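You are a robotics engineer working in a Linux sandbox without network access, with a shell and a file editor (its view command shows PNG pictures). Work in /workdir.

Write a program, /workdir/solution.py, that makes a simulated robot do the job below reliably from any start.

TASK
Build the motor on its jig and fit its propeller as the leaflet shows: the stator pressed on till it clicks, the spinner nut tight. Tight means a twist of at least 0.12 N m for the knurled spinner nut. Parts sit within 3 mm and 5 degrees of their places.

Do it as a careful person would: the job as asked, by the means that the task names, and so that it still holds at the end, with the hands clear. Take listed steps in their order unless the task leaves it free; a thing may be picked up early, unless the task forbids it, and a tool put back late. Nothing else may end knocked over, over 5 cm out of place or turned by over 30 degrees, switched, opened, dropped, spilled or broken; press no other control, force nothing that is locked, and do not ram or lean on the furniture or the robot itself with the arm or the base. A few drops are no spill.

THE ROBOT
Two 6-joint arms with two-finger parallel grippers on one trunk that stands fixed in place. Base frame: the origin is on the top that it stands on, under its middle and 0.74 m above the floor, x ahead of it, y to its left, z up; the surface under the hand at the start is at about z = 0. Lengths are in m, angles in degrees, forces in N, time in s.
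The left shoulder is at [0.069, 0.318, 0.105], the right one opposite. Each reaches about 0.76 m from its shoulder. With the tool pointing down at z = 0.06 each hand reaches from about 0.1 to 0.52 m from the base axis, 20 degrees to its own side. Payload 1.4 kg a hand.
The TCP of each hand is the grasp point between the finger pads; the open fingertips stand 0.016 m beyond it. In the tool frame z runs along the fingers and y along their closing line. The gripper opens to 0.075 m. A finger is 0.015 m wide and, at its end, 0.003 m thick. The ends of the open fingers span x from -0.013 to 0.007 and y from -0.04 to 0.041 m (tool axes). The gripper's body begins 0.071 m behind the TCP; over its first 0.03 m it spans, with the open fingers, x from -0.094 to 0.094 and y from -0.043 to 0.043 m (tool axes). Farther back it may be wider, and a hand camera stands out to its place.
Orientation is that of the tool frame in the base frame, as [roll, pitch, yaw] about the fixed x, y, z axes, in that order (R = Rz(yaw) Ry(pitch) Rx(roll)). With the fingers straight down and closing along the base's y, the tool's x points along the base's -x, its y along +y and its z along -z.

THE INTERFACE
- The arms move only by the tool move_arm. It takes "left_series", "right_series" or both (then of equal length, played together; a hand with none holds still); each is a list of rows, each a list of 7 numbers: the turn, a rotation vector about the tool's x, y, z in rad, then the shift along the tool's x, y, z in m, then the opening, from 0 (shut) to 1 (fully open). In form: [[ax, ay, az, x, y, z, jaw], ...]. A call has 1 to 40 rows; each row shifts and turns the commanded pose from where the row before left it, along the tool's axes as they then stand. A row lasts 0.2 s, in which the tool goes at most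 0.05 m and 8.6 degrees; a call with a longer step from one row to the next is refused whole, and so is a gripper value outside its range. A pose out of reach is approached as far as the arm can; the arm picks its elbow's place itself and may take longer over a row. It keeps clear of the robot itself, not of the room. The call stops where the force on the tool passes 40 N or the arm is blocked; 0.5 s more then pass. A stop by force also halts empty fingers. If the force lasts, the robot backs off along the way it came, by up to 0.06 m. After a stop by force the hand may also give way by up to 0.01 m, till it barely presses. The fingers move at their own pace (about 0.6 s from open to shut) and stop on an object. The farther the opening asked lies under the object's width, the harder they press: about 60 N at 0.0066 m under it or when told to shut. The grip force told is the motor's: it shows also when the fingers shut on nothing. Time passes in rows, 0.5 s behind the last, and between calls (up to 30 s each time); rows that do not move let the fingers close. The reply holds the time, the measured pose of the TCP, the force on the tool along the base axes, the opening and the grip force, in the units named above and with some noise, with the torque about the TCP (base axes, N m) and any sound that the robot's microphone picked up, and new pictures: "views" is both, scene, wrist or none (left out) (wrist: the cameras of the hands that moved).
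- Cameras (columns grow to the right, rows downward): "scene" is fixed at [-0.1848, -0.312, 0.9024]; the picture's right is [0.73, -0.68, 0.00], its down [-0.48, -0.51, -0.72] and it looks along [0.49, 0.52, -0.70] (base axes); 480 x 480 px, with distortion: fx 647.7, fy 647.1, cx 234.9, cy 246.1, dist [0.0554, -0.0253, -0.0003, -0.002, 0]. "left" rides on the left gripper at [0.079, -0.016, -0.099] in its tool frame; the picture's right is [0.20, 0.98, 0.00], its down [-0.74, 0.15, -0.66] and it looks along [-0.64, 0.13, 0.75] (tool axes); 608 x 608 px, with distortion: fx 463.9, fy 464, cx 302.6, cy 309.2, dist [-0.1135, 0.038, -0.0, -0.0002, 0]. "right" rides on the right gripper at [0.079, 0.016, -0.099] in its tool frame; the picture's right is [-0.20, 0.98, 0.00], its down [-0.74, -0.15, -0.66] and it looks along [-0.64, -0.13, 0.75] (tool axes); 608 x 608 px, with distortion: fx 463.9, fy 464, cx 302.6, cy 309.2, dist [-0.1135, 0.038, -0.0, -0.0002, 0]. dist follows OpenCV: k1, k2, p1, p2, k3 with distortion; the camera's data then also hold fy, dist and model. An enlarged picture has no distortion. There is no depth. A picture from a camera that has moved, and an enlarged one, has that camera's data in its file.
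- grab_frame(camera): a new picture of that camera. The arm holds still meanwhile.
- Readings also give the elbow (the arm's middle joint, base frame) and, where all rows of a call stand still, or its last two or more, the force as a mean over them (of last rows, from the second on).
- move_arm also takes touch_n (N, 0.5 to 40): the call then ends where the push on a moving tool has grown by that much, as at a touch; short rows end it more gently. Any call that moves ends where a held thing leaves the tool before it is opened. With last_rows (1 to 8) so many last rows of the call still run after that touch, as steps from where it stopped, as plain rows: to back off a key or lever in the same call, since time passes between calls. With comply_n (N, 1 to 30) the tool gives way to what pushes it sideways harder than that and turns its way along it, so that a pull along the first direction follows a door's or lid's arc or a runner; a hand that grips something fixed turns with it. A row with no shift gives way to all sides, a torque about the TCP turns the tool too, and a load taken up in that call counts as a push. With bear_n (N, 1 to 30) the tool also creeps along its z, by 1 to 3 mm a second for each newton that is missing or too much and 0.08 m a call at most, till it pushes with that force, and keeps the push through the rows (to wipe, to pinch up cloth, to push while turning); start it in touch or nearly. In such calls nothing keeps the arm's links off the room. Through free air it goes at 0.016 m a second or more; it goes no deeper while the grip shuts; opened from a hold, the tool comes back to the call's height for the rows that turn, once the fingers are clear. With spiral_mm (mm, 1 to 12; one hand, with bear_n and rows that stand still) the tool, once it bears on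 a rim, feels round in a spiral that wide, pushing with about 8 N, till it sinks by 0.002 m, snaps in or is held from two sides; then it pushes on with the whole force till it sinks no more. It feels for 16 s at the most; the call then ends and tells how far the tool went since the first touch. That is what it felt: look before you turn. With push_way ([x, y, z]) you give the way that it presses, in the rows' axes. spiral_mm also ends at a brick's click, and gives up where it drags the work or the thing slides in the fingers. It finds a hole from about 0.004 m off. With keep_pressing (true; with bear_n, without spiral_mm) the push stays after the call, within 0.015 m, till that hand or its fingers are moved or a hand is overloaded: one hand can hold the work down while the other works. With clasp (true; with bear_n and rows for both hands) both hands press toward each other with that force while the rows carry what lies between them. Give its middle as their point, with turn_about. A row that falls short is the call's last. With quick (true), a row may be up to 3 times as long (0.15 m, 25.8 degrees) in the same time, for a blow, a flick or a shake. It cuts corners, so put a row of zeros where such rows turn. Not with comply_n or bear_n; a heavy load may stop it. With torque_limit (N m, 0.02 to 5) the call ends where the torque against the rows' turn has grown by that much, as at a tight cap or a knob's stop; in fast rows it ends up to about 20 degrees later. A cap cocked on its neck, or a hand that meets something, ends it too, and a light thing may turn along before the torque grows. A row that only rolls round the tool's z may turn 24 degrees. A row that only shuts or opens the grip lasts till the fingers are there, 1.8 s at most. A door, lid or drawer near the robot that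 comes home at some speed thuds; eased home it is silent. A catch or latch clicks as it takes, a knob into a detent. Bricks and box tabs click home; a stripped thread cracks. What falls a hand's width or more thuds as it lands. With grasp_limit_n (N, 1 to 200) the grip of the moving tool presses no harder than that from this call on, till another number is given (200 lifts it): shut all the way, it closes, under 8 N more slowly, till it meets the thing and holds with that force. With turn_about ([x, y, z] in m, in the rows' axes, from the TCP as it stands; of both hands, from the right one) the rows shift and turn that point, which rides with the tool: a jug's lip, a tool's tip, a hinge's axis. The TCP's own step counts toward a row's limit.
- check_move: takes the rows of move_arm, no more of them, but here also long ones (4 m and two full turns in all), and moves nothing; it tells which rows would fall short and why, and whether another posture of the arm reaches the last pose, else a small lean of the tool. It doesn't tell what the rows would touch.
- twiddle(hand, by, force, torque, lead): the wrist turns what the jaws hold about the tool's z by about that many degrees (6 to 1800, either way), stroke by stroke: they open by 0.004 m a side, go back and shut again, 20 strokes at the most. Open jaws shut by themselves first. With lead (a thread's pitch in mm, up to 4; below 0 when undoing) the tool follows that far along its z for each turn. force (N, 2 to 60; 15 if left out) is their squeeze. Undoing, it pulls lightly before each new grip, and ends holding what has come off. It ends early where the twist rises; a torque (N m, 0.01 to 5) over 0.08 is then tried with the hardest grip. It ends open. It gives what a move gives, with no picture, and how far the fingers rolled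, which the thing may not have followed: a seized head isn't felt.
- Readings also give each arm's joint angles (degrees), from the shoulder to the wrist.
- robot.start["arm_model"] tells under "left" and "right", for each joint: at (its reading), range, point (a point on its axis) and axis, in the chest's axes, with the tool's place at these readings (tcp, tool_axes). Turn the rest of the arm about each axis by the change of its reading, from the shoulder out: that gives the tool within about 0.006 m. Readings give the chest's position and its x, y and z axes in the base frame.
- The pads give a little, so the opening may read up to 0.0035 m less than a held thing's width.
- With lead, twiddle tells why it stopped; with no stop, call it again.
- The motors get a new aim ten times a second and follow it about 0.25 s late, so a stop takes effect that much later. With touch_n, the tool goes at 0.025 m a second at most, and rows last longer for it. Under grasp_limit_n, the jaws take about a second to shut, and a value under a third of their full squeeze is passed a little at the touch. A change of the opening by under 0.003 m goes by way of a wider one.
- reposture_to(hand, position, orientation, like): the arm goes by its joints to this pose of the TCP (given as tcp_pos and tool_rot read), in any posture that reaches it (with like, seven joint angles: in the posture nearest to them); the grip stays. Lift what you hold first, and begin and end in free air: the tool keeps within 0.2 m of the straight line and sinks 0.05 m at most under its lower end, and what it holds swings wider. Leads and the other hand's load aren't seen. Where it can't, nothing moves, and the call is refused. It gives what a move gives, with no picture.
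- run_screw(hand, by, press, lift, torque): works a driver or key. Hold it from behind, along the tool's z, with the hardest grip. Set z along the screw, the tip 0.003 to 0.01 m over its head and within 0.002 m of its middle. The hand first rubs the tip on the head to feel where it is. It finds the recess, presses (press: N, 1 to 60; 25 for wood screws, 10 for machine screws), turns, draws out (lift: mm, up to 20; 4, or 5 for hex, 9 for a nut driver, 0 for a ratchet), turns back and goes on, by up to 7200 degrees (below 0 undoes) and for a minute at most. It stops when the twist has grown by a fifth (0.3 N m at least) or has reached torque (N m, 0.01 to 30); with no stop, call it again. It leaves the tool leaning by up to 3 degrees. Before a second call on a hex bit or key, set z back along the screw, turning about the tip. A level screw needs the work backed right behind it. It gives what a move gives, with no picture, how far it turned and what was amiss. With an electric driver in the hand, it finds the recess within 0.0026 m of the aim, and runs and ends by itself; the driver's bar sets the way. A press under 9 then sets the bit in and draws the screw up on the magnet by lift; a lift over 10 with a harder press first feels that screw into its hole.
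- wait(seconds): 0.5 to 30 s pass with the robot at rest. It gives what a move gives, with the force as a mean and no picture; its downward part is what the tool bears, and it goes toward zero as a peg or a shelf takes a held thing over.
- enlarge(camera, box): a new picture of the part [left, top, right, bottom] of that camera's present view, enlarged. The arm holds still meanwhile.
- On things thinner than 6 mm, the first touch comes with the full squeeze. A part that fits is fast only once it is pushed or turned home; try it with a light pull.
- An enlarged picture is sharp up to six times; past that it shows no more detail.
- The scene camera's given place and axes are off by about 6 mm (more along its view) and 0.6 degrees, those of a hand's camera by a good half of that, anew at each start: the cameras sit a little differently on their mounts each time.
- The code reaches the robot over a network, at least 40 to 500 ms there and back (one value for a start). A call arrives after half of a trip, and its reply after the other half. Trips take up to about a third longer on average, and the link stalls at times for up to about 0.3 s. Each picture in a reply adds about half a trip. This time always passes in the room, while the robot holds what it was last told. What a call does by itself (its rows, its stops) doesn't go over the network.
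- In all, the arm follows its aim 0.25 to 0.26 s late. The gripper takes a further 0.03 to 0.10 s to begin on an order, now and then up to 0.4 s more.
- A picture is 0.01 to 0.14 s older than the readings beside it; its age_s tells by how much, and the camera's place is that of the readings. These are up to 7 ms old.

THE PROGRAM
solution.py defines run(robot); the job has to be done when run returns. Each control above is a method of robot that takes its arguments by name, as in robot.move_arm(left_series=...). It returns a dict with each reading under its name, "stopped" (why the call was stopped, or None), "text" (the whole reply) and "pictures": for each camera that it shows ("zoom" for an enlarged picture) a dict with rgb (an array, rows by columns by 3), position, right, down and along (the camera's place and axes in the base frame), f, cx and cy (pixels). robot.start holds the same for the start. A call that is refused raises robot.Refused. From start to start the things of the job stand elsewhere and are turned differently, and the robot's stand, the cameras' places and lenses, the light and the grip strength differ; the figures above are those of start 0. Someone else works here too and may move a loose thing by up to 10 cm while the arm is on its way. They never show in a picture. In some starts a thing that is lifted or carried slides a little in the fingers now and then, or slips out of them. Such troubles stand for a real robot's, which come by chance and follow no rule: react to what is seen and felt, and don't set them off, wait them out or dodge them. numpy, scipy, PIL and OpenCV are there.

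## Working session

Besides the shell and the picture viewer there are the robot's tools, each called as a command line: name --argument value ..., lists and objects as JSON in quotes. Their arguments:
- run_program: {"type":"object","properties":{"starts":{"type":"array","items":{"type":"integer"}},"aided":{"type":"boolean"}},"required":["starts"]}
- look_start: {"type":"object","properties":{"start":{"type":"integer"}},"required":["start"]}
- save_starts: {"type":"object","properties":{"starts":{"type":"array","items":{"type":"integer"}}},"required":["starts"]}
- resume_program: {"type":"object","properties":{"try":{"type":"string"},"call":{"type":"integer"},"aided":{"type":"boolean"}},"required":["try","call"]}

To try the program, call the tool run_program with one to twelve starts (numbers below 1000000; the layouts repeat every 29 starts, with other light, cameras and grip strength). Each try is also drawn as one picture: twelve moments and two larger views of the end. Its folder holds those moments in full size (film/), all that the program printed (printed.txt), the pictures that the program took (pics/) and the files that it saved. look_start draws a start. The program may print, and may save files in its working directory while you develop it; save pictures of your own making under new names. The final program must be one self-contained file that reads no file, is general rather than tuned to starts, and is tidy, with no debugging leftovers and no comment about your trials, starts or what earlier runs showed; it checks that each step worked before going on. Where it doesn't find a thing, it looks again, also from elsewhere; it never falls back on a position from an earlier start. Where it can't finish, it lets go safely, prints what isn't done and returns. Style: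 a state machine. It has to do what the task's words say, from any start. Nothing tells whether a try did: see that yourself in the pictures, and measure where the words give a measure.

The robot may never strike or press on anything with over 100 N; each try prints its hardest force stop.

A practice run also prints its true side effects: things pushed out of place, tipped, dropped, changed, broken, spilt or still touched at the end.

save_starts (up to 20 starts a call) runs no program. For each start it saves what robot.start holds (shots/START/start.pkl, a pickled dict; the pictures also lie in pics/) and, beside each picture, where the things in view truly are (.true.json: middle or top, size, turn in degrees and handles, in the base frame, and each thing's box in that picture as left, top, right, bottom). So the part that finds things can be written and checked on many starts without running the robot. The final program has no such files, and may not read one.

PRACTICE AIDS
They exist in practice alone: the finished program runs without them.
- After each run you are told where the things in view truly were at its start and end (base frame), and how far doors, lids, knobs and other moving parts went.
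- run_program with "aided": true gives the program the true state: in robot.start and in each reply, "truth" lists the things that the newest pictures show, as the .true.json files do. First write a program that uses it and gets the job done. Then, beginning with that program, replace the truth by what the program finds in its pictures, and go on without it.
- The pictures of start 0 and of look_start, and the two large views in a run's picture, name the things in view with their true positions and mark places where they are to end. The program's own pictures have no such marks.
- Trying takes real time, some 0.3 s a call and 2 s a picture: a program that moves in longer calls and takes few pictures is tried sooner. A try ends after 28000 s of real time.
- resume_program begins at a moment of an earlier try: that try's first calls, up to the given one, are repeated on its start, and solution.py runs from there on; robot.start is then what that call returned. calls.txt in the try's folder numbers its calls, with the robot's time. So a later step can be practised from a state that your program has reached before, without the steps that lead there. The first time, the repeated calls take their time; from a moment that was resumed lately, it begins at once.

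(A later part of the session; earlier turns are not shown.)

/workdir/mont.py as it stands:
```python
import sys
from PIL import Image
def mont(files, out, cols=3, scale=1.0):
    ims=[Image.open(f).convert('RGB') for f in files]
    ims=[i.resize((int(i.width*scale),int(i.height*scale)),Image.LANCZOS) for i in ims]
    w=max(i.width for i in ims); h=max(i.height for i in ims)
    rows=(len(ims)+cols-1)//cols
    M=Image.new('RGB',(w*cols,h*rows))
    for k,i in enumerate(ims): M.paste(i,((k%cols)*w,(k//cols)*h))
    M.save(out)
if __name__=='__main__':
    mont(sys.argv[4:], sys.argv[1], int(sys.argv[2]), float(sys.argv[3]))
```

run_program --starts '[56,50,3,12]'

```text
start 56: the program ran to its end; ended at 562 s after 383 calls; force stops 0; side effects: none; picture: runs/038_start56/film.png
truly, at the start (base frame, m): motor foot middle [0.171, 0.229, 0.014], turned 55.0 degrees; ball bearing middle [0.369, 0.347, 0.008], turned -95.0 degrees; ball bearing middle [0.368, 0.259, 0.017], turned -90.0 degrees; brass spacer middle [0.37, 0.295, 0.014], turned -88.0 degrees; rotor bell middle [0.205, -0.008, 0.027], turned -57.0 degrees; black propeller middle [0.388, -0.22, 0.019], turned -90.0 degrees; red washer middle [0.368, 0.207, 0.017], turned -90.0 degrees; copper wound stator middle [0.358, -0.044, 0.007], turned 64.0 degrees; knurled spinner nut middle [0.443, -0.249, 0.013], turned 5.0 degrees; ear defenders middle [0.618, 0.53, 0.041], turned -70.0 degrees; sticky notes middle [0.658, -0.42, 0.005], turned -78.0 degrees; leaflet middle [0.581, 0.017, 0.133], turned -75.0 degrees
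truly, at the end (base frame, m): motor foot middle [0.171, 0.229, 0.014], turned 55.0 degrees; ball bearing middle [0.369, 0.347, 0.008], turned -95.0 degrees; ball bearing middle [0.368, 0.259, 0.017], turned -90.0 degrees; brass spacer middle [0.37, 0.295, 0.014], turned -88.0 degrees; rotor bell middle [0.203, -0.009, 0.027], turned -58.0 degrees; black propeller middle [0.323, 0.46, 0.005], turned -47.0 degrees; red washer middle [0.368, 0.207, 0.017], turned -90.0 degrees; copper wound stator middle [0.358, -0.044, 0.007], turned 64.0 degrees; knurled spinner nut middle [0.013, 0.065, 0.01], turned 132.0 degrees; ear defenders middle [0.618, 0.53, 0.041], turned -70.0 degrees
FIT: the left arm does not get to where it should
FIT: the left arm does not get to where it should
RECOVER: the left arm has come too near to the robot itself
Not done: fit the spinner nut, tighten the nut, set the propeller square

start 50: the program ran to its end; ended at 411 s after 289 calls; force stops 0; side effects: none; picture: runs/038_start50/film.png
truly, at the start (base frame, m): motor foot middle [0.153, 0.096, 0.014], turned -56.0 degrees; ball bearing middle [0.365, 0.246, 0.008], turned -93.0 degrees; ball bearing middle [0.368, 0.159, 0.017], turned -90.0 degrees; brass spacer middle [0.368, 0.211, 0.018], turned -90.0 degrees; rotor bell middle [0.412, -0.052, 0.027], turned -51.0 degrees; black propeller middle [0.388, -0.32, 0.019], turned -90.0 degrees; red washer middle [0.368, 0.107, 0.017], turned -90.0 degrees; copper wound stator middle [0.174, -0.123, 0.007], turned 14.0 degrees; knurled spinner nut middle [0.126, -0.223, 0.013], turned 143.0 degrees; ear defenders middle [0.618, 0.43, 0.041], turned -70.0 degrees; leaflet middle [0.621, -0.009, 0.133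], turned -89.0 degrees
truly, at the end (base frame, m): motor foot middle [0.153, 0.096, 0.014], turned -56.0 degrees; ball bearing middle [0.365, 0.246, 0.008], turned -93.0 degrees; ball bearing middle [0.368, 0.159, 0.017], turned -90.0 degrees; brass spacer middle [0.368, 0.211, 0.018], turned -90.0 degrees; rotor bell middle [0.412, -0.052, 0.027], turned -51.0 degrees; black propeller middle [0.388, -0.319, 0.019], turned -96.0 degrees; red washer middle [0.368, 0.107, 0.017], turned -90.0 degrees; copper wound stator middle [0.174, -0.123, 0.007], turned 14.0 degrees; knurled spinner nut middle [0.248, -0.524, 0.013], turned -9.0 degrees; ear defenders middle [0.618, 0.43, 0.041], turned -70.0 degrees
FIT: the right arm was stopped: stopped in row 26 (right hand): the held thing left the tool; the commanded pose is now the measured one
CHECK: the spinner nut is not to be seen on the motor
Not done: fit the spinner nut, tighten the nut, set the propeller square

start 3: the program ran to its end; ended at 350 s after 211 calls; force stops 0; side effects: none; picture: runs/038_start3/film.png
truly, at the start (base frame, m): motor foot middle [0.125, 0.578, 0.014], turned -70.0 degrees; ball bearing middle [0.32, 0.546, 0.008], turned -90.0 degrees; ball bearing middle [0.318, 0.459, 0.017], turned -90.0 degrees; brass spacer middle [0.318, 0.511, 0.018], turned -90.0 degrees; rotor bell middle [0.398, 0.17, 0.027], turned 110.0 degrees; black propeller middle [0.338, -0.02, 0.019], turned -90.0 degrees; red washer middle [0.318, 0.407, 0.017], turned -90.0 degrees; copper wound stator middle [0.405, 0.556, 0.007], turned -52.0 degrees; knurled spinner nut middle [0.393, 0.233, 0.013], turned -98.0 degrees; sticky notes middle [0.608, -0.22, 0.005], turned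 -78.0 degrees; ear defenders middle [0.568, 0.73, 0.041], turned -70.0 degrees
truly, at the end (base frame, m): motor foot middle [0.125, 0.578, 0.014], turned -70.0 degrees; ball bearing middle [0.32, 0.546, 0.008], turned -90.0 degrees; ball bearing middle [0.318, 0.459, 0.017], turned -90.0 degrees; brass spacer middle [0.318, 0.511, 0.018], turned -90.0 degrees; rotor bell middle [0.398, 0.17, 0.027], turned 110.0 degrees; black propeller middle [0.338, -0.02, 0.019], turned -90.0 degrees; red washer middle [0.318, 0.407, 0.017], turned -90.0 degrees; copper wound stator middle [0.405, 0.556, 0.007], turned -52.0 degrees; knurled spinner nut middle [0.233, 0.485, 0.013], turned -49.0 degrees; leaflet middle [0.555, 0.193, 0.133], turned -87.0 degrees; sticky notes middle [0.608, -0.22, 0.005], turned -78.0 degrees
FIT: the left arm does not get to where it should
FIT: the left arm does not get to where it should
RECOVER: the left arm has come too near to the robot itself
Not done: fit the spinner nut, tighten the nut, set the propeller square

start 12: the program ran to its end; ended at 461 s after 286 calls; force stops 0; side effects: none; picture: runs/038_start12/film.png
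truly, at the start (base frame, m): motor foot middle [0.226, 0.574, 0.014], turned -36.0 degrees; ball bearing middle [0.368, 0.513, 0.017], turned -90.0 degrees; ball bearing middle [0.368, 0.409, 0.017], turned -90.0 degrees; brass spacer middle [0.368, 0.461, 0.018], turned -90.0 degrees; rotor bell middle [0.445, -0.006, 0.027], turned 91.0 degrees; black propeller middle [0.388, -0.07, 0.019], turned -90.0 degrees; red washer middle [0.368, 0.357, 0.017], turned -90.0 degrees; copper wound stator middle [0.228, 0.314, 0.007], turned 146.0 degrees; knurled spinner nut middle [0.19, -0.042, 0.013], turned 52.0 degrees; leaflet middle [0.604, 0.158, 0.133], turned -87.0 degrees; sticky notes middle [0.658, -0.27, 0.005], turned -78.0 degrees; ear defenders middle [0.618, 0.68, 0.041], turned -70.0 degrees
truly, at the end (base frame, m): motor foot middle [0.226, 0.574, 0.014], turned -36.0 degrees; ball bearing middle [0.368, 0.514, 0.017], turned -90.0 degrees; ball bearing middle [0.368, 0.409, 0.017], turned -90.0 degrees; brass spacer middle [0.368, 0.462, 0.018], turned -90.0 degrees; rotor bell middle [0.445, -0.006, 0.027], turned 91.0 degrees; black propeller middle [0.388, -0.07, 0.019], turned -90.0 degrees; red washer middle [0.368, 0.357, 0.017], turned -90.0 degrees; copper wound stator middle [0.228, 0.314, 0.007], turned 146.0 degrees; knurled spinner nut middle [0.169, -0.054, 0.013], turned -24.0 degrees; leaflet middle [0.604, 0.158, 0.133], turned -87.0 degrees
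FIT: the left arm does not get to where it should
RELAY: the left arm was stopped: stopped in row 1 (left hand): the held thing left the tool; the commanded pose is now the measured one
Not done: fit the spinner nut, tighten the nut, set the propeller square
```

```bash
cd /workdir && grep -v -e route -e 'reply' runs/038_start56/out.txt | cut -c1-190 | sed -n '/== SURVEY/,$p' | grep -v '== SURVEY\|== FIND' | head -150
```

```text
  70.6    #13 about left [-15. -10.   0.  88.  82.  90. 112.] leaflet True nut[171 222]0.37/0 nut[ 390 -110]0.37/0 nut[203 215]0.40/79
  80.1    #14 about right [ 15. -10.   0.  88.  82.  90. 112.] leaflet True nut[171 222]0.37/0 nut[ 390 -110]0.37/0 nut[203 215]0.40/79 nut[ 442 -255]0.47/0
  92.2    #15 about left [  75.  -10.    0.   88.   82.   90. -112.] leaflet True nut[171 222]0.37/0 nut[ 390 -110]0.37/0 nut[203 215]0.40/79 nut[ 442 -255]0.47/0
  97.3    #16 about left [ -15.   -9.    0.   88.   82.   90. -112.] leaflet True nut[171 222]0.37/0 nut[ 390 -110]0.37/0 nut[203 215]0.40/79 nut[ 442 -255]0.47/0
 110.2    #17 about right [  75.  -10.    0.   88.   82.   90. -112.] leaflet True nut[171 222]0.37/0 nut[ 390 -110]0.37/0 nut[203 215]0.40/79 nut[ 442 -255]0.47/0
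 116.2    #18 about right [ -15.  -10.    0.   88.   82.   90. -112.] leaflet True nut[171 222]0.37/0 nut[ 390 -110]0.37/0 nut[203 215]0.40/79 nut[ 441 -262]0.63/0
 116.2 == INSPECT spinner nut
 116.2    grasp by right direct False roll 0 lean 0 skew 0 slope 0 strip 
 121.7    #19 about right [ 5. 23.  0. 76. 75. 88.  3.] leaflet True nut[171 222]0.37/0 nut[ 390 -110]0.37/0 nut[203 215]0.40/79 nut[ 441 -251]0.64/1
 121.7    #20 spinner nut [ 440.9 -251.4   -0.2] tilt [-1.1  0.4] yaw 0.0 sup 0.67 moved [ 0.  -0.1 -0.6]
 121.7    grasp by right direct False roll 0 lean 0 skew 1 slope 0 strip 
 121.7 == GRASP spinner nut
 125.8    #21 spinner nut [ 441.4 -250.2   -0.5] tilt [-0.3  1. ] yaw -0.0 sup 0.76 moved [ 0.5  1.2 -0.3]
 128.1    #22 spinner nut [ 441.4 -250.2   -0.2] tilt [-0.4  1.1] yaw -0.0 sup 0.84 moved [-0.   0.   0.3]
 130.5    #23 spinner nut [ 441.2 -250.6    0. ] tilt [0.1 1. ] yaw -0.0 sup 0.86 moved [-0.2 -0.4  0.3]
 132.9    closed [-0.3 -0.5 22. ] w 20.8 50.3
 134.3    #24 spinner nut [ 438.6 -250.2   12.6] tilt [-0.2  0.9] yaw -0.0 sup 0.86 moved [ 0.2 -0.2  0.5]
 134.3 == RELAY spinner nut
 134.3    rest [120.2  20.   21.6] tilt 0 lean -1 low [  5.2  32.5  86.7 114.7 109.6   0. ]
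 142.1    #25 spinner nut [120.1  20.5  74.4] tilt [-0. -0.] yaw 72.1 sup 0.83 moved [-0.   0.1 -0. ]
 142.1    rest [120.2  20.   21.6] tilt 0 lean -1 low [  5.3  32.6  86.7 114.9 109.7   0. ]
 151.8 == INSPECT spinner nut
 151.8    grasp by left direct True roll -10 lean 0 skew 0 slope 0 strip 
 163.0    #26 about left [78.  9.  0. 95. 76. 89.  1.] leaflet True nut[171 222]0.37/0 nut[ 390 -110]0.37/0 nut[203 215]0.40/79 nut[119  15]0.66/2
 163.0    #27 spinner nut [119.   15.8   3.2] tilt [0.1 0.3] yaw -0.0 sup 0.79 moved [-0.4  1.   2. ]
 163.0    grasp by left direct True roll -10 lean 3 skew 3 slope 0 strip 
 163.0 == GRASP spinner nut
 166.2    #28 spinner nut [118.4  14.4   3.3] tilt [-0.2  2.1] yaw 0.0 sup 0.84 moved [-0.7 -1.4  0.1]
 168.5    #29 spinner nut [118.6  14.    2.9] tilt [-0.2  2. ] yaw 0.0 sup 0.88 moved [ 0.2 -0.4 -0.4]
 169.9    #30 spinner nut [118.3  14.5   3.1] tilt [-0.   1.9] yaw -0.0 sup 0.87 moved [-0.3  0.5  0.1]
 172.4    closed [-0.4  0.7 22. ] w 20.2 50.9
 173.8    #31 spinner nut [117.1  18.1  17.4] tilt [-0.   1.6] yaw -0.0 sup 0.92 moved [-0.1  0.3  1. ]
 173.8 CYCLE 1 skew 0 relays 1
 185.6 TOPPLED at [120. -60.   0.] facing -18
 193.5    #32 about left [  60.  -10.    0.   88.   82.   90. -112.] leaflet True nut[171 222]0.37/0 nut[ 390 -110]0.37/0 nut[203 215]0.40/79
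 196.7    #33 about left [  75.  -10.    0.   88.   82.   90. -112.] leaflet True nut[171 222]0.37/0 nut[ 390 -110]0.37/0 nut[203 215]0.40/79
 199.7    #34 about left [  90.  -10.    0.   76.   82.   90. -112.] leaflet True nut[171 222]0.37/0 nut[ 390 -110]0.37/0 nut[203 215]0.40/79 nut[-1 55]0.42/99
 199.7 == INSPECT spinner nut
 199.7    grasp by left direct False roll -50 lean 51 skew 48 slope 0 strip 
 199.7    viewpoint cost left 6.4
 199.7    viewpoint cost right 10.0
 211.2    #35 about left [104. -26.   0. 110.  80.  90.   1.] leaflet True nut[171 222]0.37/0 nut[ 390 -110]0.37/0 nut[203 215]0.40/79
 211.2    #36 spinner nut [-3.2 51.7 13.3] tilt [50.6 24.3] yaw -75.6 sup 0.5 moved [-2.5 -3.5  1.3]
 211.2    #37 spinner nut [-3.1 51.9 12.8] tilt [50.8 24.7] yaw -80.6 sup 0.5 moved [-2.4 -3.3  0.7]
 211.2 == INSPECT spinner nut
 211.2    grasp by right direct False roll 12 lean 43 skew 36 slope 0 strip 
 224.6    #38 about right [ 76.  36.   0.  59.  64.  89. -54.] leaflet True nut[171 222]0.37/0 nut[ 390 -110]0.37/0
 224.6    #39 spinner nut [169.9 220.9  11.3] tilt [0.5 0.4] yaw -0.0 sup 0.36 moved [-1.4 -0.9 10.8]
 224.6    #40 spinner nut [154.3 253.3  17. ] tilt [ 27.9 -50. ] yaw 28.7 sup 0.36 moved [-17.   31.5  16.5]
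 224.6 == INSPECT spinner nut
 224.6    grasp by right direct False roll 30 lean 0 skew 0 slope 0 strip 
 233.3    #41 about right [26. 28.  0. 70. 82. 88. 60.] leaflet True nut[171 222]0.37/0
 233.3    #42 spinner nut [ 404.9 -105.3    8.9] tilt [-55.9 -12.4] yaw -75.6 sup 0.27 moved [14.8  4.9  9.4]
 233.3    #43 spinner nut [ 389.9 -109.8   -7. ] tilt [ 0.9 -1.7] yaw 0.0 sup 0.25 moved [-0.2  0.5 -6.5]
 233.3 == INSPECT spinner nut
 233.3    grasp by left direct True roll 60 lean 0 skew 0 slope 0 strip 
 243.2    #44 about left [ 35. -24.   0. 123.  80.  89.   1.] leaflet True nut[169 232]0.46/0
 243.2    #45 spinner nut [181.9 225.1  -9.4] tilt [-2.6  1.3] yaw 0.0 sup 0.53 moved [12.9 -6.6 -9.4]
 243.2    #46 spinner nut [181.1 225.3  -8.1] tilt [-1.5  1.5] yaw 0.0 sup 0.5 moved [12.1 -6.4 -8. ]
 243.2 == INSPECT spinner nut
 243.2    grasp by right direct False roll 0 lean 0 skew 0 slope 0 strip 
 253.3    #47 about right [ -6.  16.   0.  87.  77.  88. -54.] leaflet True 
 253.3    #48 spinner nut [ 403.5 -342.4    8.1] tilt [-54.6  17.3] yaw 70.3 sup 0.32 moved [15.9  5.3  8.3]
 253.3    #49 spinner nut [ 389.3 -319.6    8. ] tilt [ -7.8 -56.4] yaw -9.6 sup 0.36 moved [ 1.7 28.2  8.2]
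 253.3 == INSPECT spinner nut
 253.3    grasp by left direct False roll 26 lean 12 skew 90 slope -15 strip 
 264.5    #50 about left [ 34.  18.   0.  81.  75.  90. -55.] leaflet True 
 264.5    #51 spinner nut [375.   99.7  12. ] tilt [ 2.6 56.6] yaw -2.6 sup 0.3 moved [ -4.7 -16.6   0.4]
 264.5    #52 spinner nut [386.8  98.3   9.3] tilt [-55.8   1.1] yaw 130.0 sup 0.37 moved [  7.1 -17.9  -2.3]
 269.9    #53 about left [  45.  -10.    0.   88.   82.   90. -112.] leaflet True 
 269.9 == INSPECT spinner nut
 269.9    grasp by right direct False roll 10 lean 0 skew 1 slope 0 strip 
 280.9    #54 about right [26. 28.  0. 74. 78. 88.  3.] leaflet True 
 280.9    #55 spinner nut [ 389.3 -138.4    8.4] tilt [-3.2 57.2] yaw 3.2 sup 0.25 moved [-2.6 -5.6 25.4]
 280.9    #56 spinner nut [ 380.2 -123.2   10.1] tilt [56.5 -5.7] yaw -6.6 sup 0.23 moved [-11.7   9.6  27. ]
 285.5    #57 about right [ 30. -10.   0.  88.  82.  90.  -0.] leaflet True 
 291.7    #58 about right [  45.  -10.    0.   88.   82.   90. -112.] leaflet True 
 301.5    #59 about right [-15. -10.   0.  88.  82.  90. 112.] leaflet True 
 305.4    #60 about right [  0. -10.   0.  88.  82.  90. 112.] leaflet True nut[ 389 -227]0.60/5
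 305.4 == INSPECT spinner nut
 305.4    grasp by right direct False roll 60 lean 0 skew 5 slope 0 strip 
 313.5    #61 about right [ 15.  17.   0.  85.  78.  88. -54.] leaflet True 
 313.5    #62 spinner nut [ 386.  -223.5    9.8] tilt [-0.5  1.2] yaw -0.0 sup 0.67 moved [-2.7  3.1  7.2]
 313.5    grasp by right direct False roll 50 lean 0 skew 1 slope 0 strip 
 313.5 == GRASP spinner nut
 317.6    #63 spinner nut [ 386.1 -221.6    9.9] tilt [-0.4  2. ] yaw -0.0 sup 0.64 moved [0.  1.9 0.1]
 319.8    #64 spinner nut [ 385.6 -221.2   10.8] tilt [0.7 2.4] yaw -0.1 sup 0.67 moved [-0.5  0.4  0.9]
 322.2    #65 spinner nut [ 385.4 -220.8   11. ] tilt [1.1 2.1] yaw -0.1 sup 0.7 moved [-0.2  0.4  0.2]
 324.4    closed [-0.4  0.1 22.6] w 19.5 51.0
 325.8    #66 spinner nut [ 382.1 -222.    19.5] tilt [1.3 2.6] yaw -0.1 sup 0.51 moved [0.9 0.5 0.1]
 325.8    #67 spinner nut [ 381.9 -221.9   19.9] tilt [1.1 1.7] yaw -0.1 sup 0.57 moved [0.8 0.6 0.5]
 325.8    #68 spinner nut [ 381.6 -218.6   27.2] tilt [-15.5 -38. ] yaw -5.9 sup 0.53 moved [-3.3 -3.3  3.8]
 325.8    #69 spinner nut [ 381.7 -219.5   24.4] tilt [-13.7 -29.8] yaw -4.3 sup 0.57 moved [-2.3 -2.5  2.8]
 325.8    #70 spinner nut [ 379.6 -223.8   26.7] tilt [ -8.2 -18.6] yaw -1.7 sup 0.53 moved [-3.5 -5.   6.3]
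 325.8    #71 spinner nut [ 381.1 -222.2   24.8] tilt [-2.4 -6.2] yaw -0.3 sup 0.56 moved [-0.9 -1.5  5.1]
 325.8    #72 spinner nut [ 379.4 -224.7   20.3] tilt [6.1 9.2] yaw -0.6 sup 0.48 moved [-0.9 -0.4  0.7]
 325.8    #73 spinner nut [ 393.5 -221.5   10.4] tilt [-16.3  54.9] yaw 16.6 sup 0.45 moved [14.2  4.7 -9.8]
 325.8    #74 spinner nut [ 379.5 -230.8   16.1] tilt [16.2 31.1] yaw -4.9 sup 0.42 moved [ 1.2 -2.7 -5.3]
 325.8    #75 spinner nut [ 376.5 -214.8   13. ] tilt [55. 16.] yaw -72.1 sup 0.43 moved [ -1.1  15.  -10. ]
 325.8 == RELAY spinner nut
 325.8    rest [119.7  18.6  22.6] tilt 0 lean 2 low [  6.3  34.2  90.4 110.3 113.    0. ]
 336.0    #76 spinner nut [120.5  21.7  75.2] tilt [-0.9 -1. ] yaw 15.9 sup 0.49 moved [0.6 1.  0. ]
 336.0    #77 spinner nut [121.4  24.3  72. ] tilt [-0.9 -3.3] yaw 15.9 sup 0.51 moved [ 1.4  3.7 -3.2]
 336.0    #78 spinner nut [119.3  23.7  83.6] tilt [ -6.2 -43.4] yaw 8.6 sup 0.47 moved [-2.1 -4.6  4. ]
 336.0    #79 spinner nut [119.7  24.3  78.8] tilt [ -6.7 -34.3] yaw 10.8 sup 0.54 moved [-1.4 -2.3  1.1]
 336.0    #80 spinner nut [121.   26.   73.1] tilt [ -3.1 -22.7] yaw 14.4 sup 0.55 moved [ 0.2  1.3 -3.3]
 336.0    #81 spinner nut [121.5  27.   69.7] tilt [ 0.6 -9.3] yaw 16.0 sup 0.59 moved [ 1.1  4.3 -5.8]
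 336.0    #82 spinner nut [119.7  17.8  75.3] tilt [0.8 8.7] yaw 15.8 sup 0.35 moved [ 0.1 -0.9  0.1]
 336.0    #83 spinner nut [118.   14.8  73.7] tilt [ 2.9 20.4] yaw 14.7 sup 0.36 moved [-1.2 -1.7 -1.9]
 336.0    #84 spinner nut [119.7  11.   73. ] tilt [ 7.  33.3] yaw 11.0 sup 0.32 moved [ 0.9 -3.4 -3.6]
 336.0    #85 spinner nut [117.4  13.7  84.3] tilt [ 9.4 44.3] yaw 5.8 sup 0.35 moved [-1.   1.3  6.1]
 336.0    rest [199.5  98.7  22.6] tilt 0 lean 2 low [  6.3  34.2  90.4 110.3 113.    0. ]
 340.6    #86 spinner nut [200.1 101.5  77.7] tilt [-1.2 -3.9] yaw 7.2 sup 0.41 moved [0.3 0.  0.6]
 340.6    #87 spinner nut [204.2 108.9  77. ] tilt [-1.8 -3.9] yaw 7.2 sup 0.44 moved [ 4.4  7.4 -0.1]
 340.6    #88 spinner nut [199.4 103.9  85.7] tilt [-14.6 -43.7] yaw -2.3 sup 0.48 moved [-2.8 -4.6  3.6]
 340.6    #89 spinner nut [199.4 104.   81.9] tilt [-11.1 -35.7] yaw 2.2 sup 0.6 moved [-2.3 -3.1  1.8]
 340.6    #90 spinner nut [201.3 106.1  76.3] tilt [ -8.2 -24.5] yaw 4.9 sup 0.51 moved [ 0.3  0.8 -2.2]
 340.6    #91 spinner nut [202.7 108.5  71.1] tilt [ -2.4 -12.4] yaw 7.1 sup 0.58 moved [ 2.2  5.1 -6.4]
 340.6    #92 spinner nut [200.1 101.5  71.5] tilt [2.5 7.5] yaw 7.1 sup 0.35 moved [ 1.   1.9 -5.4]
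 340.6    #93 spinner nut [200.3  97.1  72. ] tilt [ 5.4 18.5] yaw 6.2 sup 0.36 moved [ 1.9 -0.4 -5.2]
 340.6    #94 spinner nut [195.7  96.7  84.2] tilt [ 9.5 26.6] yaw 4.2 sup 0.33 moved [-2.   1.3  6.1]
 340.6    #95 spinner nut [196.2  95.8  84.4] tilt [13.9 36.9] yaw 0.1 sup 0.32 moved [-0.7  2.5  4.9]
 340.6    rest [159.7 118.7  22.6] tilt 0 lean 2 low [  6.3  34.2  90.4 110.3 113.    0. ]
 344.7    #96 spinner nut [161.3 121.6  75.2] tilt [-0.7 -3.8] yaw 12.9 sup 0.51 moved [ 0.2  0.8 -0.1]
 344.7    #97 spinner nut [160.2 118.2  79.3] tilt [-1.7 -3.5] yaw 12.9 sup 0.48 moved [-0.9 -2.6  3.9]
 344.7    #98 spinner nut [160.6 123.2  83.8] tilt [ -9.2 -45.1] yaw 4.2 sup 0.49 moved [-2.2 -4.9  3.5]
 344.7    #99 spinner nut [160.4 121.1  81.9] tilt [ -8.2 -35.4] yaw 7.7 sup 0.57 moved [-2.  -5.4  3.6]
 344.7    #100 spinner nut [162.6 126.7  72.7] tilt [ -5.3 -24.3] yaw 10.9 sup 0.49 moved [ 0.6  2.  -4.1]
 344.7    #101 spinner nut [161.1 121.5  79.1] tilt [ -2.8 -13.3] yaw 12.4 sup 0.54 moved [-0.5 -1.2  3.3]
 344.7    #102 spinner nut [161.7 120.   72. ] tilt [0.9 7.2] yaw 12.9 sup 0.41 moved [ 1.1  1.2 -3.3]
 344.7    #103 spinner nut [159.5 116.7  72.1] tilt [ 5.1 16.5] yaw 11.7 sup 0.37 moved [-0.6  0.1 -3.5]
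 344.7    #104 spinner nut [157.3 107.6  79.7] tilt [ 7.  28.6] yaw 9.6 sup 0.32 moved [-2.3 -6.9  3.3]
 344.7    #105 spinner nut [157.9 114.5  82.9] tilt [11.4 39.2] yaw 4.6 sup 0.34 moved [-1.1  2.1  5. ]
 354.9 == INSPECT spinner nut
 354.9    grasp by left direct True roll 40 lean 0 skew 0 slope 0 strip 
 367.0    #106 about left [ 54. -12.   0. 115.  76.  89.  54.] leaflet True nut[192 252]0.43/2
 367.0    #107 spinner nut [158.9 116.4  -6.4] tilt [-3.5 -0.4] yaw 13.3 sup 0.78 moved [-1.4 -4.  -6.4]
 367.0    grasp by left direct True roll 0 lean 0 skew 4 slope 0 strip 
 367.0 == GRASP spinner nut
 373.4    #108 spinner nut [155.6 113.7   1.8] tilt [-3.1  2. ] yaw 13.2 sup 0.71 moved [-3.3 -2.7  8.2]
 375.6    #109 spinner nut [155.7 113.6   0.9] tilt [-3.   1.9] yaw 13.2 sup 0.72 moved [ 0.1 -0.1 -0.9]
 378.2    #110 spinner nut [155.9 112.7  -0.1] tilt [-3.1  2.9] yaw 13.2 sup 0.76 moved [ 0.2 -0.9 -1. ]
 380.7    closed [-1.1  0.4 23.2] w 19.4 50.7
 382.1    #111 spinner nut [154.  115.9  12.2] tilt [-2.1  2.2] yaw 13.1 sup 0.63 moved [ 0.4 -0.2 -0.7]
 382.1 CYCLE 2 skew 4 relays 1
 395.8 !! TROUBLE FIT the left arm does not get to where it should 
 395.8 == RECOVER spinner nut
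 422.5 == RELAY spinner nut
 422.5    rest [240.1 540.2  23.9] tilt 0 lean -4 low [  7.3  33.5  84.7 120.2 108.3   0. ]
 430.8    #112 spinner nut [239.7 540.4  74.1] tilt [ 0.2 -0.1] yaw 127.8 sup 0.67 moved [ 0.1  0.1 -0. ]
```

```bash
cd /workdir && for s in 50 3 12; do echo "--- $s"; grep -v -e route -e 'reply' -e about runs/038_start$s/out.txt | cut -c1-150 | sed -n '/CYCLE 1/,$p' | grep -v '== SURVEY\|== FIND' | head -64; done
```

```text
--- 50
 146.7 CYCLE 1 skew 3 relays 1
 163.7 TOPPLED at [ 280. -520.    0.] facing 27
 169.7 == INSPECT spinner nut
 169.7    grasp by right direct False roll 21 lean -3 skew 87 slope 0 strip 
 169.7    viewpoint cost left 4.1
 173.6    #28 spinner nut [ 427.  -462.9   11.2] tilt [-57.2   0.4] yaw -0.1 sup 0.49 moved [13.9 -0.6  0.3]
 173.6    #29 spinner nut [ 422.9 -459.9   13.5] tilt [-56.9  -6.4] yaw -81.4 sup 0.45 moved [9.8 2.4 2.6]
 183.0 == INSPECT spinner nut
 183.0    grasp by right direct False roll 23 lean 43 skew 54 slope 0 strip 
 183.0    viewpoint cost left 4.1
 187.9    #33 spinner nut [ 426.  -461.9   11.2] tilt [-56.5  -8.7] yaw -95.3 sup 0.52 moved [-6.6  3.5  1.5]
 187.9    grasp by right direct False roll 33 lean 43 skew 51 slope 0 strip 
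 187.9 == GRASP spinner nut
 192.9    #34 spinner nut [ 420.2 -464.5   10.4] tilt [-57.2  -0.7] yaw 0.6 sup 0.55 moved [-5.7 -2.6 -0.8]
 195.4    #35 spinner nut [ 421.5 -462.4    9.2] tilt [-57.2  -2. ] yaw 0.5 sup 0.59 moved [ 1.3  2.1 -1.2]
 198.4    #36 spinner nut [ 427.2 -462.3    6.6] tilt [-57.2  -1.8] yaw 0.9 sup 0.64 moved [ 5.7  0.1 -2.6]
 202.3    #37 spinner nut [ 433.1 -462.2    5.7] tilt [-57.1  -2.4] yaw 1.1 sup 0.7 moved [ 5.9  0.1 -0.9]
 206.0    #38 spinner nut [ 431.8 -462.8    5.8] tilt [-57.  -2.] yaw 1.3 sup 0.62 moved [-1.2 -0.6  0.1]
 208.5    closed [-6.8 -0.1 18.4] w 20.3 60.2
 210.0    #39 spinner nut [ 429.1 -460.7   13. ] tilt [-56.1  -7.8] yaw -2.1 sup 0.67 moved [ 1.9 -1.  -0.3]
 210.0 == RELAY spinner nut
 210.0    rest [ 340.  -424.5   22.1] tilt 6 lean -34 low [  5.3  14.   28.2 106.8  54.9   0. ]
 218.3    #40 spinner nut [ 342.6 -419.9   74.7] tilt [-1.8  5.9] yaw -104.5 sup 0.65 moved [-0.2  0.3 -0.8]
 218.3    rest [ 321.5 -424.1   23. ] tilt 6 lean -33 low [  6.   16.5  30.7 108.5  57.6   0. ]
 229.7 == INSPECT spinner nut
 229.7    grasp by right direct True roll 0 lean 6 skew 6 slope 0 strip 
 236.5    #42 spinner nut [ 323.9 -437.8    0.6] tilt [0.4 1. ] yaw -0.0 sup 0.75 moved [-0.3 -0.3  0.2]
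 236.5    grasp by right direct True roll 0 lean 6 skew 6 slope 0 strip 
 236.5 == GRASP spinner nut
 241.7    #43 spinner nut [ 323.8 -437.3   -0.4] tilt [0.2 1.1] yaw -0.0 sup 0.83 moved [-0.2  0.5 -1. ]
 244.1    #44 spinner nut [ 324.  -436.7   -0.1] tilt [-0.1  1.2] yaw -0.0 sup 0.87 moved [0.2 0.6 0.2]
 249.0    #45 spinner nut [ 323.7 -437.8   -0.3] tilt [-0.3  1.3] yaw 0.0 sup 0.88 moved [-0.2 -1.1 -0.2]
 252.4    #46 spinner nut [ 323.5 -437.7    0.1] tilt [-0.4  1.5] yaw 0.0 sup 0.89 moved [-0.2  0.1  0.4]
 255.2    closed [ 0.5 -0.  22.4] w 20.9 59.7
 256.6    #47 spinner nut [ 319.4 -435.9   10.6] tilt [0.8 0.8] yaw -0.1 sup 0.86 moved [ 0.  -0.2  0.3]
 256.6 CYCLE 2 skew 5 relays 1
 264.2 !! TROUBLE FIT the right arm was stopped: stopped in row 26 (right hand): the held thing left the tool; the commanded pose is now the measured 
 264.2 == RECOVER spinner nut
 271.4 == CHECK spinner nut
 277.6    #48 jig [334.3 -47.3  -0.7] tilt [0.2 0.1] yaw 1.5 sup 0.83 moved [-0.9  1.  -0.9]
 277.6    #49 spinner nut [336.7 -46.3  86.4] tilt [ 0.  -0.2] yaw 1.5 sup 0.23 moved [2.1 0.9 0.1]
 277.6    #50 spinner nut [337.2 -46.3  90.5] tilt [-0.5 -0. ] yaw 1.5 sup 0.36 moved [ 2.6  0.9 -0.8]
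 282.2    #51 jig [336.2 -47.5   0.5] tilt [-0.2 -0.1] yaw 1.4 sup 0.75 moved [ 2.  -0.2  1.2]
 282.2    #52 spinner nut [335.6 -45.9  87.6] tilt [ 0.3 -0.4] yaw 1.5 sup 0.12 moved [-0.3  1.8  0.1]
 282.2    #53 spinner nut [334.7 -50.1  92.6] tilt [0.4 0. ] yaw 1.5 sup 0.11 moved [-1.3 -2.4  0.1]
 282.2 !! TROUBLE CHECK the spinner nut is not to be seen on the motor 
 282.2 == RECOVER spinner nut
 294.9 == INSPECT spinner nut
 294.9    grasp by right direct False roll -38 lean 42 skew 48 slope 0 strip 
 294.9    viewpoint cost left 4.6
 298.8    #57 spinner nut [ 263.2 -488.    10.7] tilt [-4.9 57. ] yaw 4.9 sup 0.74 moved [-1.8  1.3  4.9]
 298.8    grasp by right direct False roll -42 lean 42 skew 45 slope 0 strip 
 298.8 == GRASP spinner nut
 304.5    #58 spinner nut [ 262.4 -488.2   10.4] tilt [-4.6 57.1] yaw 4.6 sup 0.77 moved [-0.8 -0.2 -0.3]
 307.0    #59 spinner nut [ 262.4 -488.4   10.6] tilt [-4.6 57.1] yaw 4.6 sup 0.77 moved [-0.  -0.3  0.3]
 309.9    #60 spinner nut [ 262.9 -488.4   10.7] tilt [-4.4 57.1] yaw 4.4 sup 0.94 moved [0.5 0.1 0. ]
 312.7    closed [-8.5  2.9 17.3] w 20.1 60.4
 314.1    #61 spinner nut [ 257.  -488.3   23.4] tilt [-5.6 57. ] yaw 5.7 sup 0.93 moved [ 0.3 -0.8 -0.2]
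 314.1 == RELAY spinner nut
 314.1    rest [ 222.4 -539.8   21.9] tilt 12 lean -33 low [  5.1  14.3  28.5 106.8  55.2   0. ]
 322.2    #62 spinner nut [ 222.5 -543.6   79.9] tilt [-18.6   8.5] yaw 93.5 sup 0.94 moved [ 0.  -0.  -0.1]
 322.2    rest [ 222.5 -539.7   22. ] tilt 12 lean -34 low [  5.2  14.2  28.4 106.9  55.1   0. ]
 331.9 == INSPECT spinner nut
 331.9    grasp by right direct True roll 0 lean 6 skew 6 slope 0 strip 
--- 3
 106.0 CYCLE 1 skew 2 relays 0
 117.3 !! TROUBLE FIT the left arm does not get to where it should 
 117.3 == RECOVER spinner nut
 126.8 == RELAY spinner nut
 126.8    rest [240.  540.4  19.9] tilt 0 lean -2 low [  3.6  30.8  84.6 113.6 107.6   0. ]
 131.4    #19 spinner nut [240.6 540.5  75.4] tilt [-0.3 -0.1] yaw 125.3 sup 0.88 moved [ 0.   0.1 -0.1]
 131.4    rest [240.  540.3  20. ] tilt 0 lean -2 low [  3.7  30.8  84.5 114.  107.4   0. ]
 143.5 == INSPECT spinner nut
 143.5    grasp by left direct True roll 0 lean 0 skew 0 slope 0 strip 
 143.5    viewpoint cost right 7.1
 148.2    #21 spinner nut [237.6 541.1   1.8] tilt [ 1.2 -1.5] yaw 0.0 sup 0.75 moved [-0.4  0.4 -0.2]
 148.2    grasp by left direct True roll 0 lean 0 skew 2 slope 0 strip 
 148.2 == GRASP spinner nut
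 154.5    #22 spinner nut [239.2 539.5   1. ] tilt [ 0.3 -0.5] yaw 0.0 sup 0.78 moved [ 1.6 -1.5 -0.8]
 157.5    #23 spinner nut [239.2 540.2   0.6] tilt [-0.  -1.5] yaw -0.0 sup 0.83 moved [-0.   0.7 -0.5]
 161.8    #24 spinner nut [238.6 540.    1.2] tilt [-0.5 -2.3] yaw -0.0 sup 0.85 moved [-0.5 -0.2  0.7]
 165.0    closed [-0.3  1.  20.6] w 20.3 50.2
 166.6    #25 spinner nut [237.6 536.8  11.5] tilt [ 0.4 -1.2] yaw -0.0 sup 0.86 moved [-0.2 -0.  -0. ]
 166.6 CYCLE 2 skew 2 relays 1
 176.8 !! TROUBLE FIT the left arm does not get to where it should 
 176.8 == RECOVER spinner nut
 183.2 !! TROUBLE RECOVER the left arm has come too near to the robot itself 
 183.2 == RECOVER spinner nut
 187.1 == RELAY spinner nut
 187.1    rest [320.6 119.8  20.6] tilt 0 lean -2 low [  4.2  31.2  84.4 114.6 107.7   0. ]
 193.9    #26 spinner nut [321.1 118.9  76.6] tilt [-1.6  0.5] yaw -88.6 sup 0.77 moved [ 0.1 -0.1  0.6]
 193.9    rest [321.  119.7  20. ] tilt 0 lean -4 low [  3.3  29.7  81.1 115.5 105.    0. ]
 205.7 == INSPECT spinner nut
 205.7    grasp by left direct True roll 0 lean 0 skew 0 slope 0 strip 
 208.5    #28 spinner nut [323.4 118.    1.7] tilt [-0.2  0.5] yaw -0.0 sup 0.76 moved [-0.7  0.4  1.5]
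 208.5    grasp by left direct True roll 0 lean 0 skew 1 slope 0 strip 
 208.5 == GRASP spinner nut
 213.4    #29 spinner nut [323.2 117.5   1.4] tilt [-0.4  0.5] yaw -0.0 sup 0.81 moved [-0.2 -0.6 -0.3]
 216.3    #30 spinner nut [323.1 117.4   1.3] tilt [-0.9  0.6] yaw 0.0 sup 0.84 moved [-0.1 -0.1 -0.1]
 219.7    #31 spinner nut [322.8 117.2   1. ] tilt [-0.6  0.5] yaw 0.0 sup 0.87 moved [-0.3 -0.1 -0.3]
 222.8    closed [-0.6 -0.2 22.3] w 20.2 50.7
 224.5    #32 spinner nut [318.4 120.2  11.1] tilt [-0.4  0.1] yaw 0.0 sup 0.88 moved [-0.1  0.1  0.5]
 224.5 CYCLE 3 skew 2 relays 2
 243.1 TOPPLED at [200. 440.   0.] facing -250
 250.6 == INSPECT spinner nut
 250.6    grasp by left direct False roll -75 lean 42 skew 45 slope 0 strip 
 250.6    viewpoint cost right 4.2
 258.3    #35 spinner nut [227.6 448.2   9. ] tilt [-48.5  30.4] yaw 53.7 sup 0.72 moved [11.  -1.6  8.6]
 258.3    grasp by left direct False roll -74 lean 43 skew 45 slope 0 strip 
 258.3 == GRASP spinner nut
 267.6    #36 spinner nut [226.5 445.5  10.5] tilt [-48.7  30.1] yaw 52.9 sup 0.83 moved [-1.1 -2.7  1.5]
 270.8    #37 spinner nut [226.7 444.4  10.8] tilt [-48.6  30.3] yaw 53.2 sup 0.79 moved [ 0.2 -1.2  0.3]
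 274.4    #38 spinner nut [226.7 444.8  10.7] tilt [-48.7  30. ] yaw 52.9 sup 0.89 moved [ 0.   0.4 -0.1]
 277.4    closed [-8.   0.3 17.3] w 20.5 51.3
 279.1    #39 spinner nut [225.4 441.1  24.2] tilt [-48.7  30.1] yaw 53.4 sup 0.93 moved [ 0.4 -0.1  0.3]
 279.1 == RELAY spinner nut
 279.1    rest [239.2 541.9  21.1] tilt 12 lean -32 low [  4.4  15.8  30.6 107.4  56.8   0. ]
 288.9    #40 spinner nut [242.4 543.5  78.3] tilt [ -2.  -20.2] yaw 146.1 sup 0.84 moved [-0.  -0.1  0.3]
 288.9    rest [239.2 542.   20.9] tilt 12 lean -32 low [  4.1  15.5  30.2 107.1  56.5   0. ]
 301.1 == INSPECT spinner nut
 301.1    grasp by left direct True roll 0 lean 0 skew 0 slope 0 strip 
 301.1    viewpoint cost right 9.0
 306.0    #42 spinner nut [243.1 546.9   1.4] tilt [ 0.6 -0.5] yaw 0.0 sup 0.74 moved [-0.4 -0.5  1. ]
 306.0    grasp by left direct True roll 0 lean 0 skew 1 slope 0 strip 
 306.0 == GRASP spinner nut
 311.2    #43 spinner nut [243.4 546.    1. ] tilt [ 0.6 -0.3] yaw 0.0 sup 0.79 moved [ 0.2 -0.9 -0.3]
 314.2    #44 spinner nut [244.  546.1   1. ] tilt [ 0.4 -0.4] yaw 0.0 sup 0.83 moved [ 0.6  0.  -0. ]
 318.4    #45 spinner nut [244.4 546.4   0.8] tilt [ 0.2 -1.6] yaw 0.0 sup 0.85 moved [ 0.5  0.3 -0.2]
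 322.2    closed [ 0.9  0.5 22.6] w 21.0 51.1
--- 12
  98.1 CYCLE 1 skew 2 relays 0
 114.1 TOPPLED at [260. 420.   0.] facing -199
 123.2 == INSPECT spinner nut
 123.2    grasp by left direct False roll -67 lean 45 skew 45 slope 0 strip 
 129.2    #23 spinner nut [249.5 383.1  10.8] tilt [-40.2  40.8] yaw 43.8 sup 0.76 moved [-0.5  0.5 -0. ]
 129.2    grasp by left direct False roll -69 lean 44 skew 45 slope 0 strip 
 129.2 == GRASP spinner nut
 138.5    #24 spinner nut [246.3 384.2  11.6] tilt [-39.9  41.1] yaw 43.8 sup 0.81 moved [-3.3  1.1  0.8]
 141.5    #25 spinner nut [246.6 384.9  11.3] tilt [-40.4  40.6] yaw 45.8 sup 0.76 moved [ 0.3  0.7 -0.3]
 145.0    #26 spinner nut [246.2 385.7  11.8] tilt [-40.2  40.9] yaw 44.5 sup 0.87 moved [-0.3  0.8  0.5]
 148.2    closed [-8.9  1.2 16.2] w 20.5 51.1
 149.8    #27 spinner nut [244.9 382.9  27.8] tilt [-40.  41.] yaw 44.1 sup 0.92 moved [ 0.2 -0.1  0.1]
 149.8 == RELAY spinner nut
 149.8    rest [281.2 499.6  20.8] tilt 12 lean -33 low [  4.1  13.9  28.4 106.1  54.4   0. ]
 158.2    #28 spinner nut [281.1 501.5  77.1] tilt [-16.6  -1.6] yaw 27.1 sup 0.93 moved [ 0.   0.1 -0.1]
 158.2    rest [281.2 499.6  20.9] tilt 12 lean -33 low [  4.2  14.   28.4 106.2  54.7   0. ]
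 171.6 == INSPECT spinner nut
 171.6    grasp by left direct True roll 0 lean 0 skew 0 slope 0 strip 
 171.6    viewpoint cost right 5.4
 176.3    #30 spinner nut [280.9 503.7   2.5] tilt [-0.3 -0. ] yaw -0.0 sup 0.79 moved [-0.2 -0.3  0.4]
 176.3    grasp by left direct True roll 0 lean 0 skew 0 slope 0 strip 
 176.3 == GRASP spinner nut
 181.1    #31 spinner nut [280.1 503.2   2. ] tilt [-0.1  0. ] yaw -0.0 sup 0.82 moved [-0.7 -0.5 -0.5]
 183.9    #32 spinner nut [280.3 504.4   1.6] tilt [-0.6 -1.5] yaw -0.0 sup 0.87 moved [ 0.2  1.2 -0.4]
 187.0    #33 spinner nut [280.6 503.8   1.6] tilt [-0.7 -1.5] yaw -0.0 sup 0.89 moved [ 0.3 -0.6  0.1]
 189.6    closed [-1.3 -0.9 22.5] w 20.9 51.0
 191.2    #34 spinner nut [277.6 502.5  12.5] tilt [ 0.5 -0.2] yaw -0.0 sup 0.87 moved [-0.3 -0.1  0.3]
 191.2 CYCLE 2 skew 1 relays 1
 209.0 TOPPLED at [140.  80.   0.] facing 10
 213.8 == INSPECT spinner nut
 213.8    grasp by right direct False roll 90 lean 40 skew 51 slope 0 strip 
 225.5    #37 spinner nut [143.9 101.4  15.3] tilt [ 56.1 -11.6] yaw 80.5 sup 0.83 moved [-1.7 -2.2  3.5]
 225.5    grasp by right direct False roll 90 lean 40 skew 51 slope 0 strip 
 225.5 == GRASP spinner nut
 234.9    #38 spinner nut [139.3 102.6  14.1] tilt [ 56.1 -11.9] yaw 77.5 sup 0.83 moved [-4.7  1.1 -1.1]
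 238.0    #39 spinner nut [139.5 102.6  14.7] tilt [ 56.1 -11.9] yaw 76.5 sup 0.84 moved [ 0.3 -0.   0.5]
 247.6    #40 spinner nut [140.8 103.1  14.5] tilt [ 56. -12.] yaw 79.6 sup 0.86 moved [ 1.2  0.5 -0.1]
 250.7    closed [-8.9  0.1 17.3] w 20.8 51.3
 252.3    #41 spinner nut [141.  101.9  26.2] tilt [ 56.  -12.3] yaw 79.8 sup 0.85 moved [0.5 0.1 0.3]
 252.3 == RELAY spinner nut
 252.3    rest [121.7   0.6  22.1] tilt 18 lean -33 low [  5.3  15.6  30.  107.6  56.4   0. ]
 262.4    #42 spinner nut [122.3   3.6  79.2] tilt [-19.1 -16.2] yaw -149.2 sup 0.81 moved [-0.   0.1 -0.1]
 262.4    rest [121.6   0.5  22.3] tilt 18 lean -33 low [  5.4  16.1  30.5 108.   57.    0. ]
 274.6 == INSPECT spinner nut
 274.6    grasp by left direct True roll 10 lean 0 skew 0 slope 0 strip 
 287.0    #44 spinner nut [117.3  -1.3   0.6] tilt [-1.1  2.6] yaw 0.0 sup 0.84 moved [-0.1  0.3  2.6]
 287.0    grasp by left direct True roll 10 lean 0 skew 3 slope 0 strip 
 287.0 == GRASP spinner nut
 291.4    #45 spinner nut [118.9  -2.2   1.4] tilt [-0.9  2.1] yaw 0.0 sup 0.78 moved [ 1.7 -0.8  0.8]
 294.2    #46 spinner nut [118.4  -1.5   1.4] tilt [-0.7  1.9] yaw 0.0 sup 0.85 moved [-0.5  0.7 -0. ]
 297.3    #47 spinner nut [117.2  -2.4   1.9] tilt [-0.8  2.2] yaw 0.0 sup 0.88 moved [-1.2 -0.9  0.6]
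 300.0    closed [-0.6 -1.6 22.1] w 21.1 50.8
 301.7    #48 spinner nut [117.1   2.8  12.4] tilt [-0.3  0.4] yaw -0.1 sup 0.89 moved [-0.4  0.7  0.2]
 301.7 CYCLE 3 skew 2 relays 1
 310.8 !! TROUBLE FIT the left arm does not get to where it should 
 310.8 == RECOVER spinner nut
 317.8 == RELAY spinner nut
 317.8    rest [180.5 -40.9  21.9] tilt 0 lean -2 low [  5.7  32.9  86.8 116.2 109.3   0. ]
 323.3    #49 spinner nut [180.4 -40.4  76.1] tilt [0.2 0.2] yaw -1.2 sup 0.84 moved [ 0.1 -0.1 -0.2]
 323.3    rest [160.4  19.2  22.1] tilt 0 lean -2 low [  5.9  33.   86.7 116.5 109.3   0. ]
 326.9    #50 spinner nut [159.8  19.1  74.2] tilt [0.1 0.1] yaw -1.0 sup 0.82 moved [ 0.2 -0.4 -0.2]
 326.9    rest [160.1  19.4  22.3] tilt 0 lean -2 low [  6.1  33.1  86.4 117.  109.1   0. ]
 330.6 !! TROUBLE RELAY the left arm was stopped: stopped in row 1 (left hand): the held thing left the tool; the commanded pose is now the measured o
 330.6 == RECOVER spinner nut
```

```bash
cd /workdir && python3 mont.py /tmp/m.png 4 0.6 runs/038_start56/s035.jpg runs/038_start56/s036.jpg runs/038_start50/s0{28,33,34,36,37,39}.jpg
```

```text
(no output)
```

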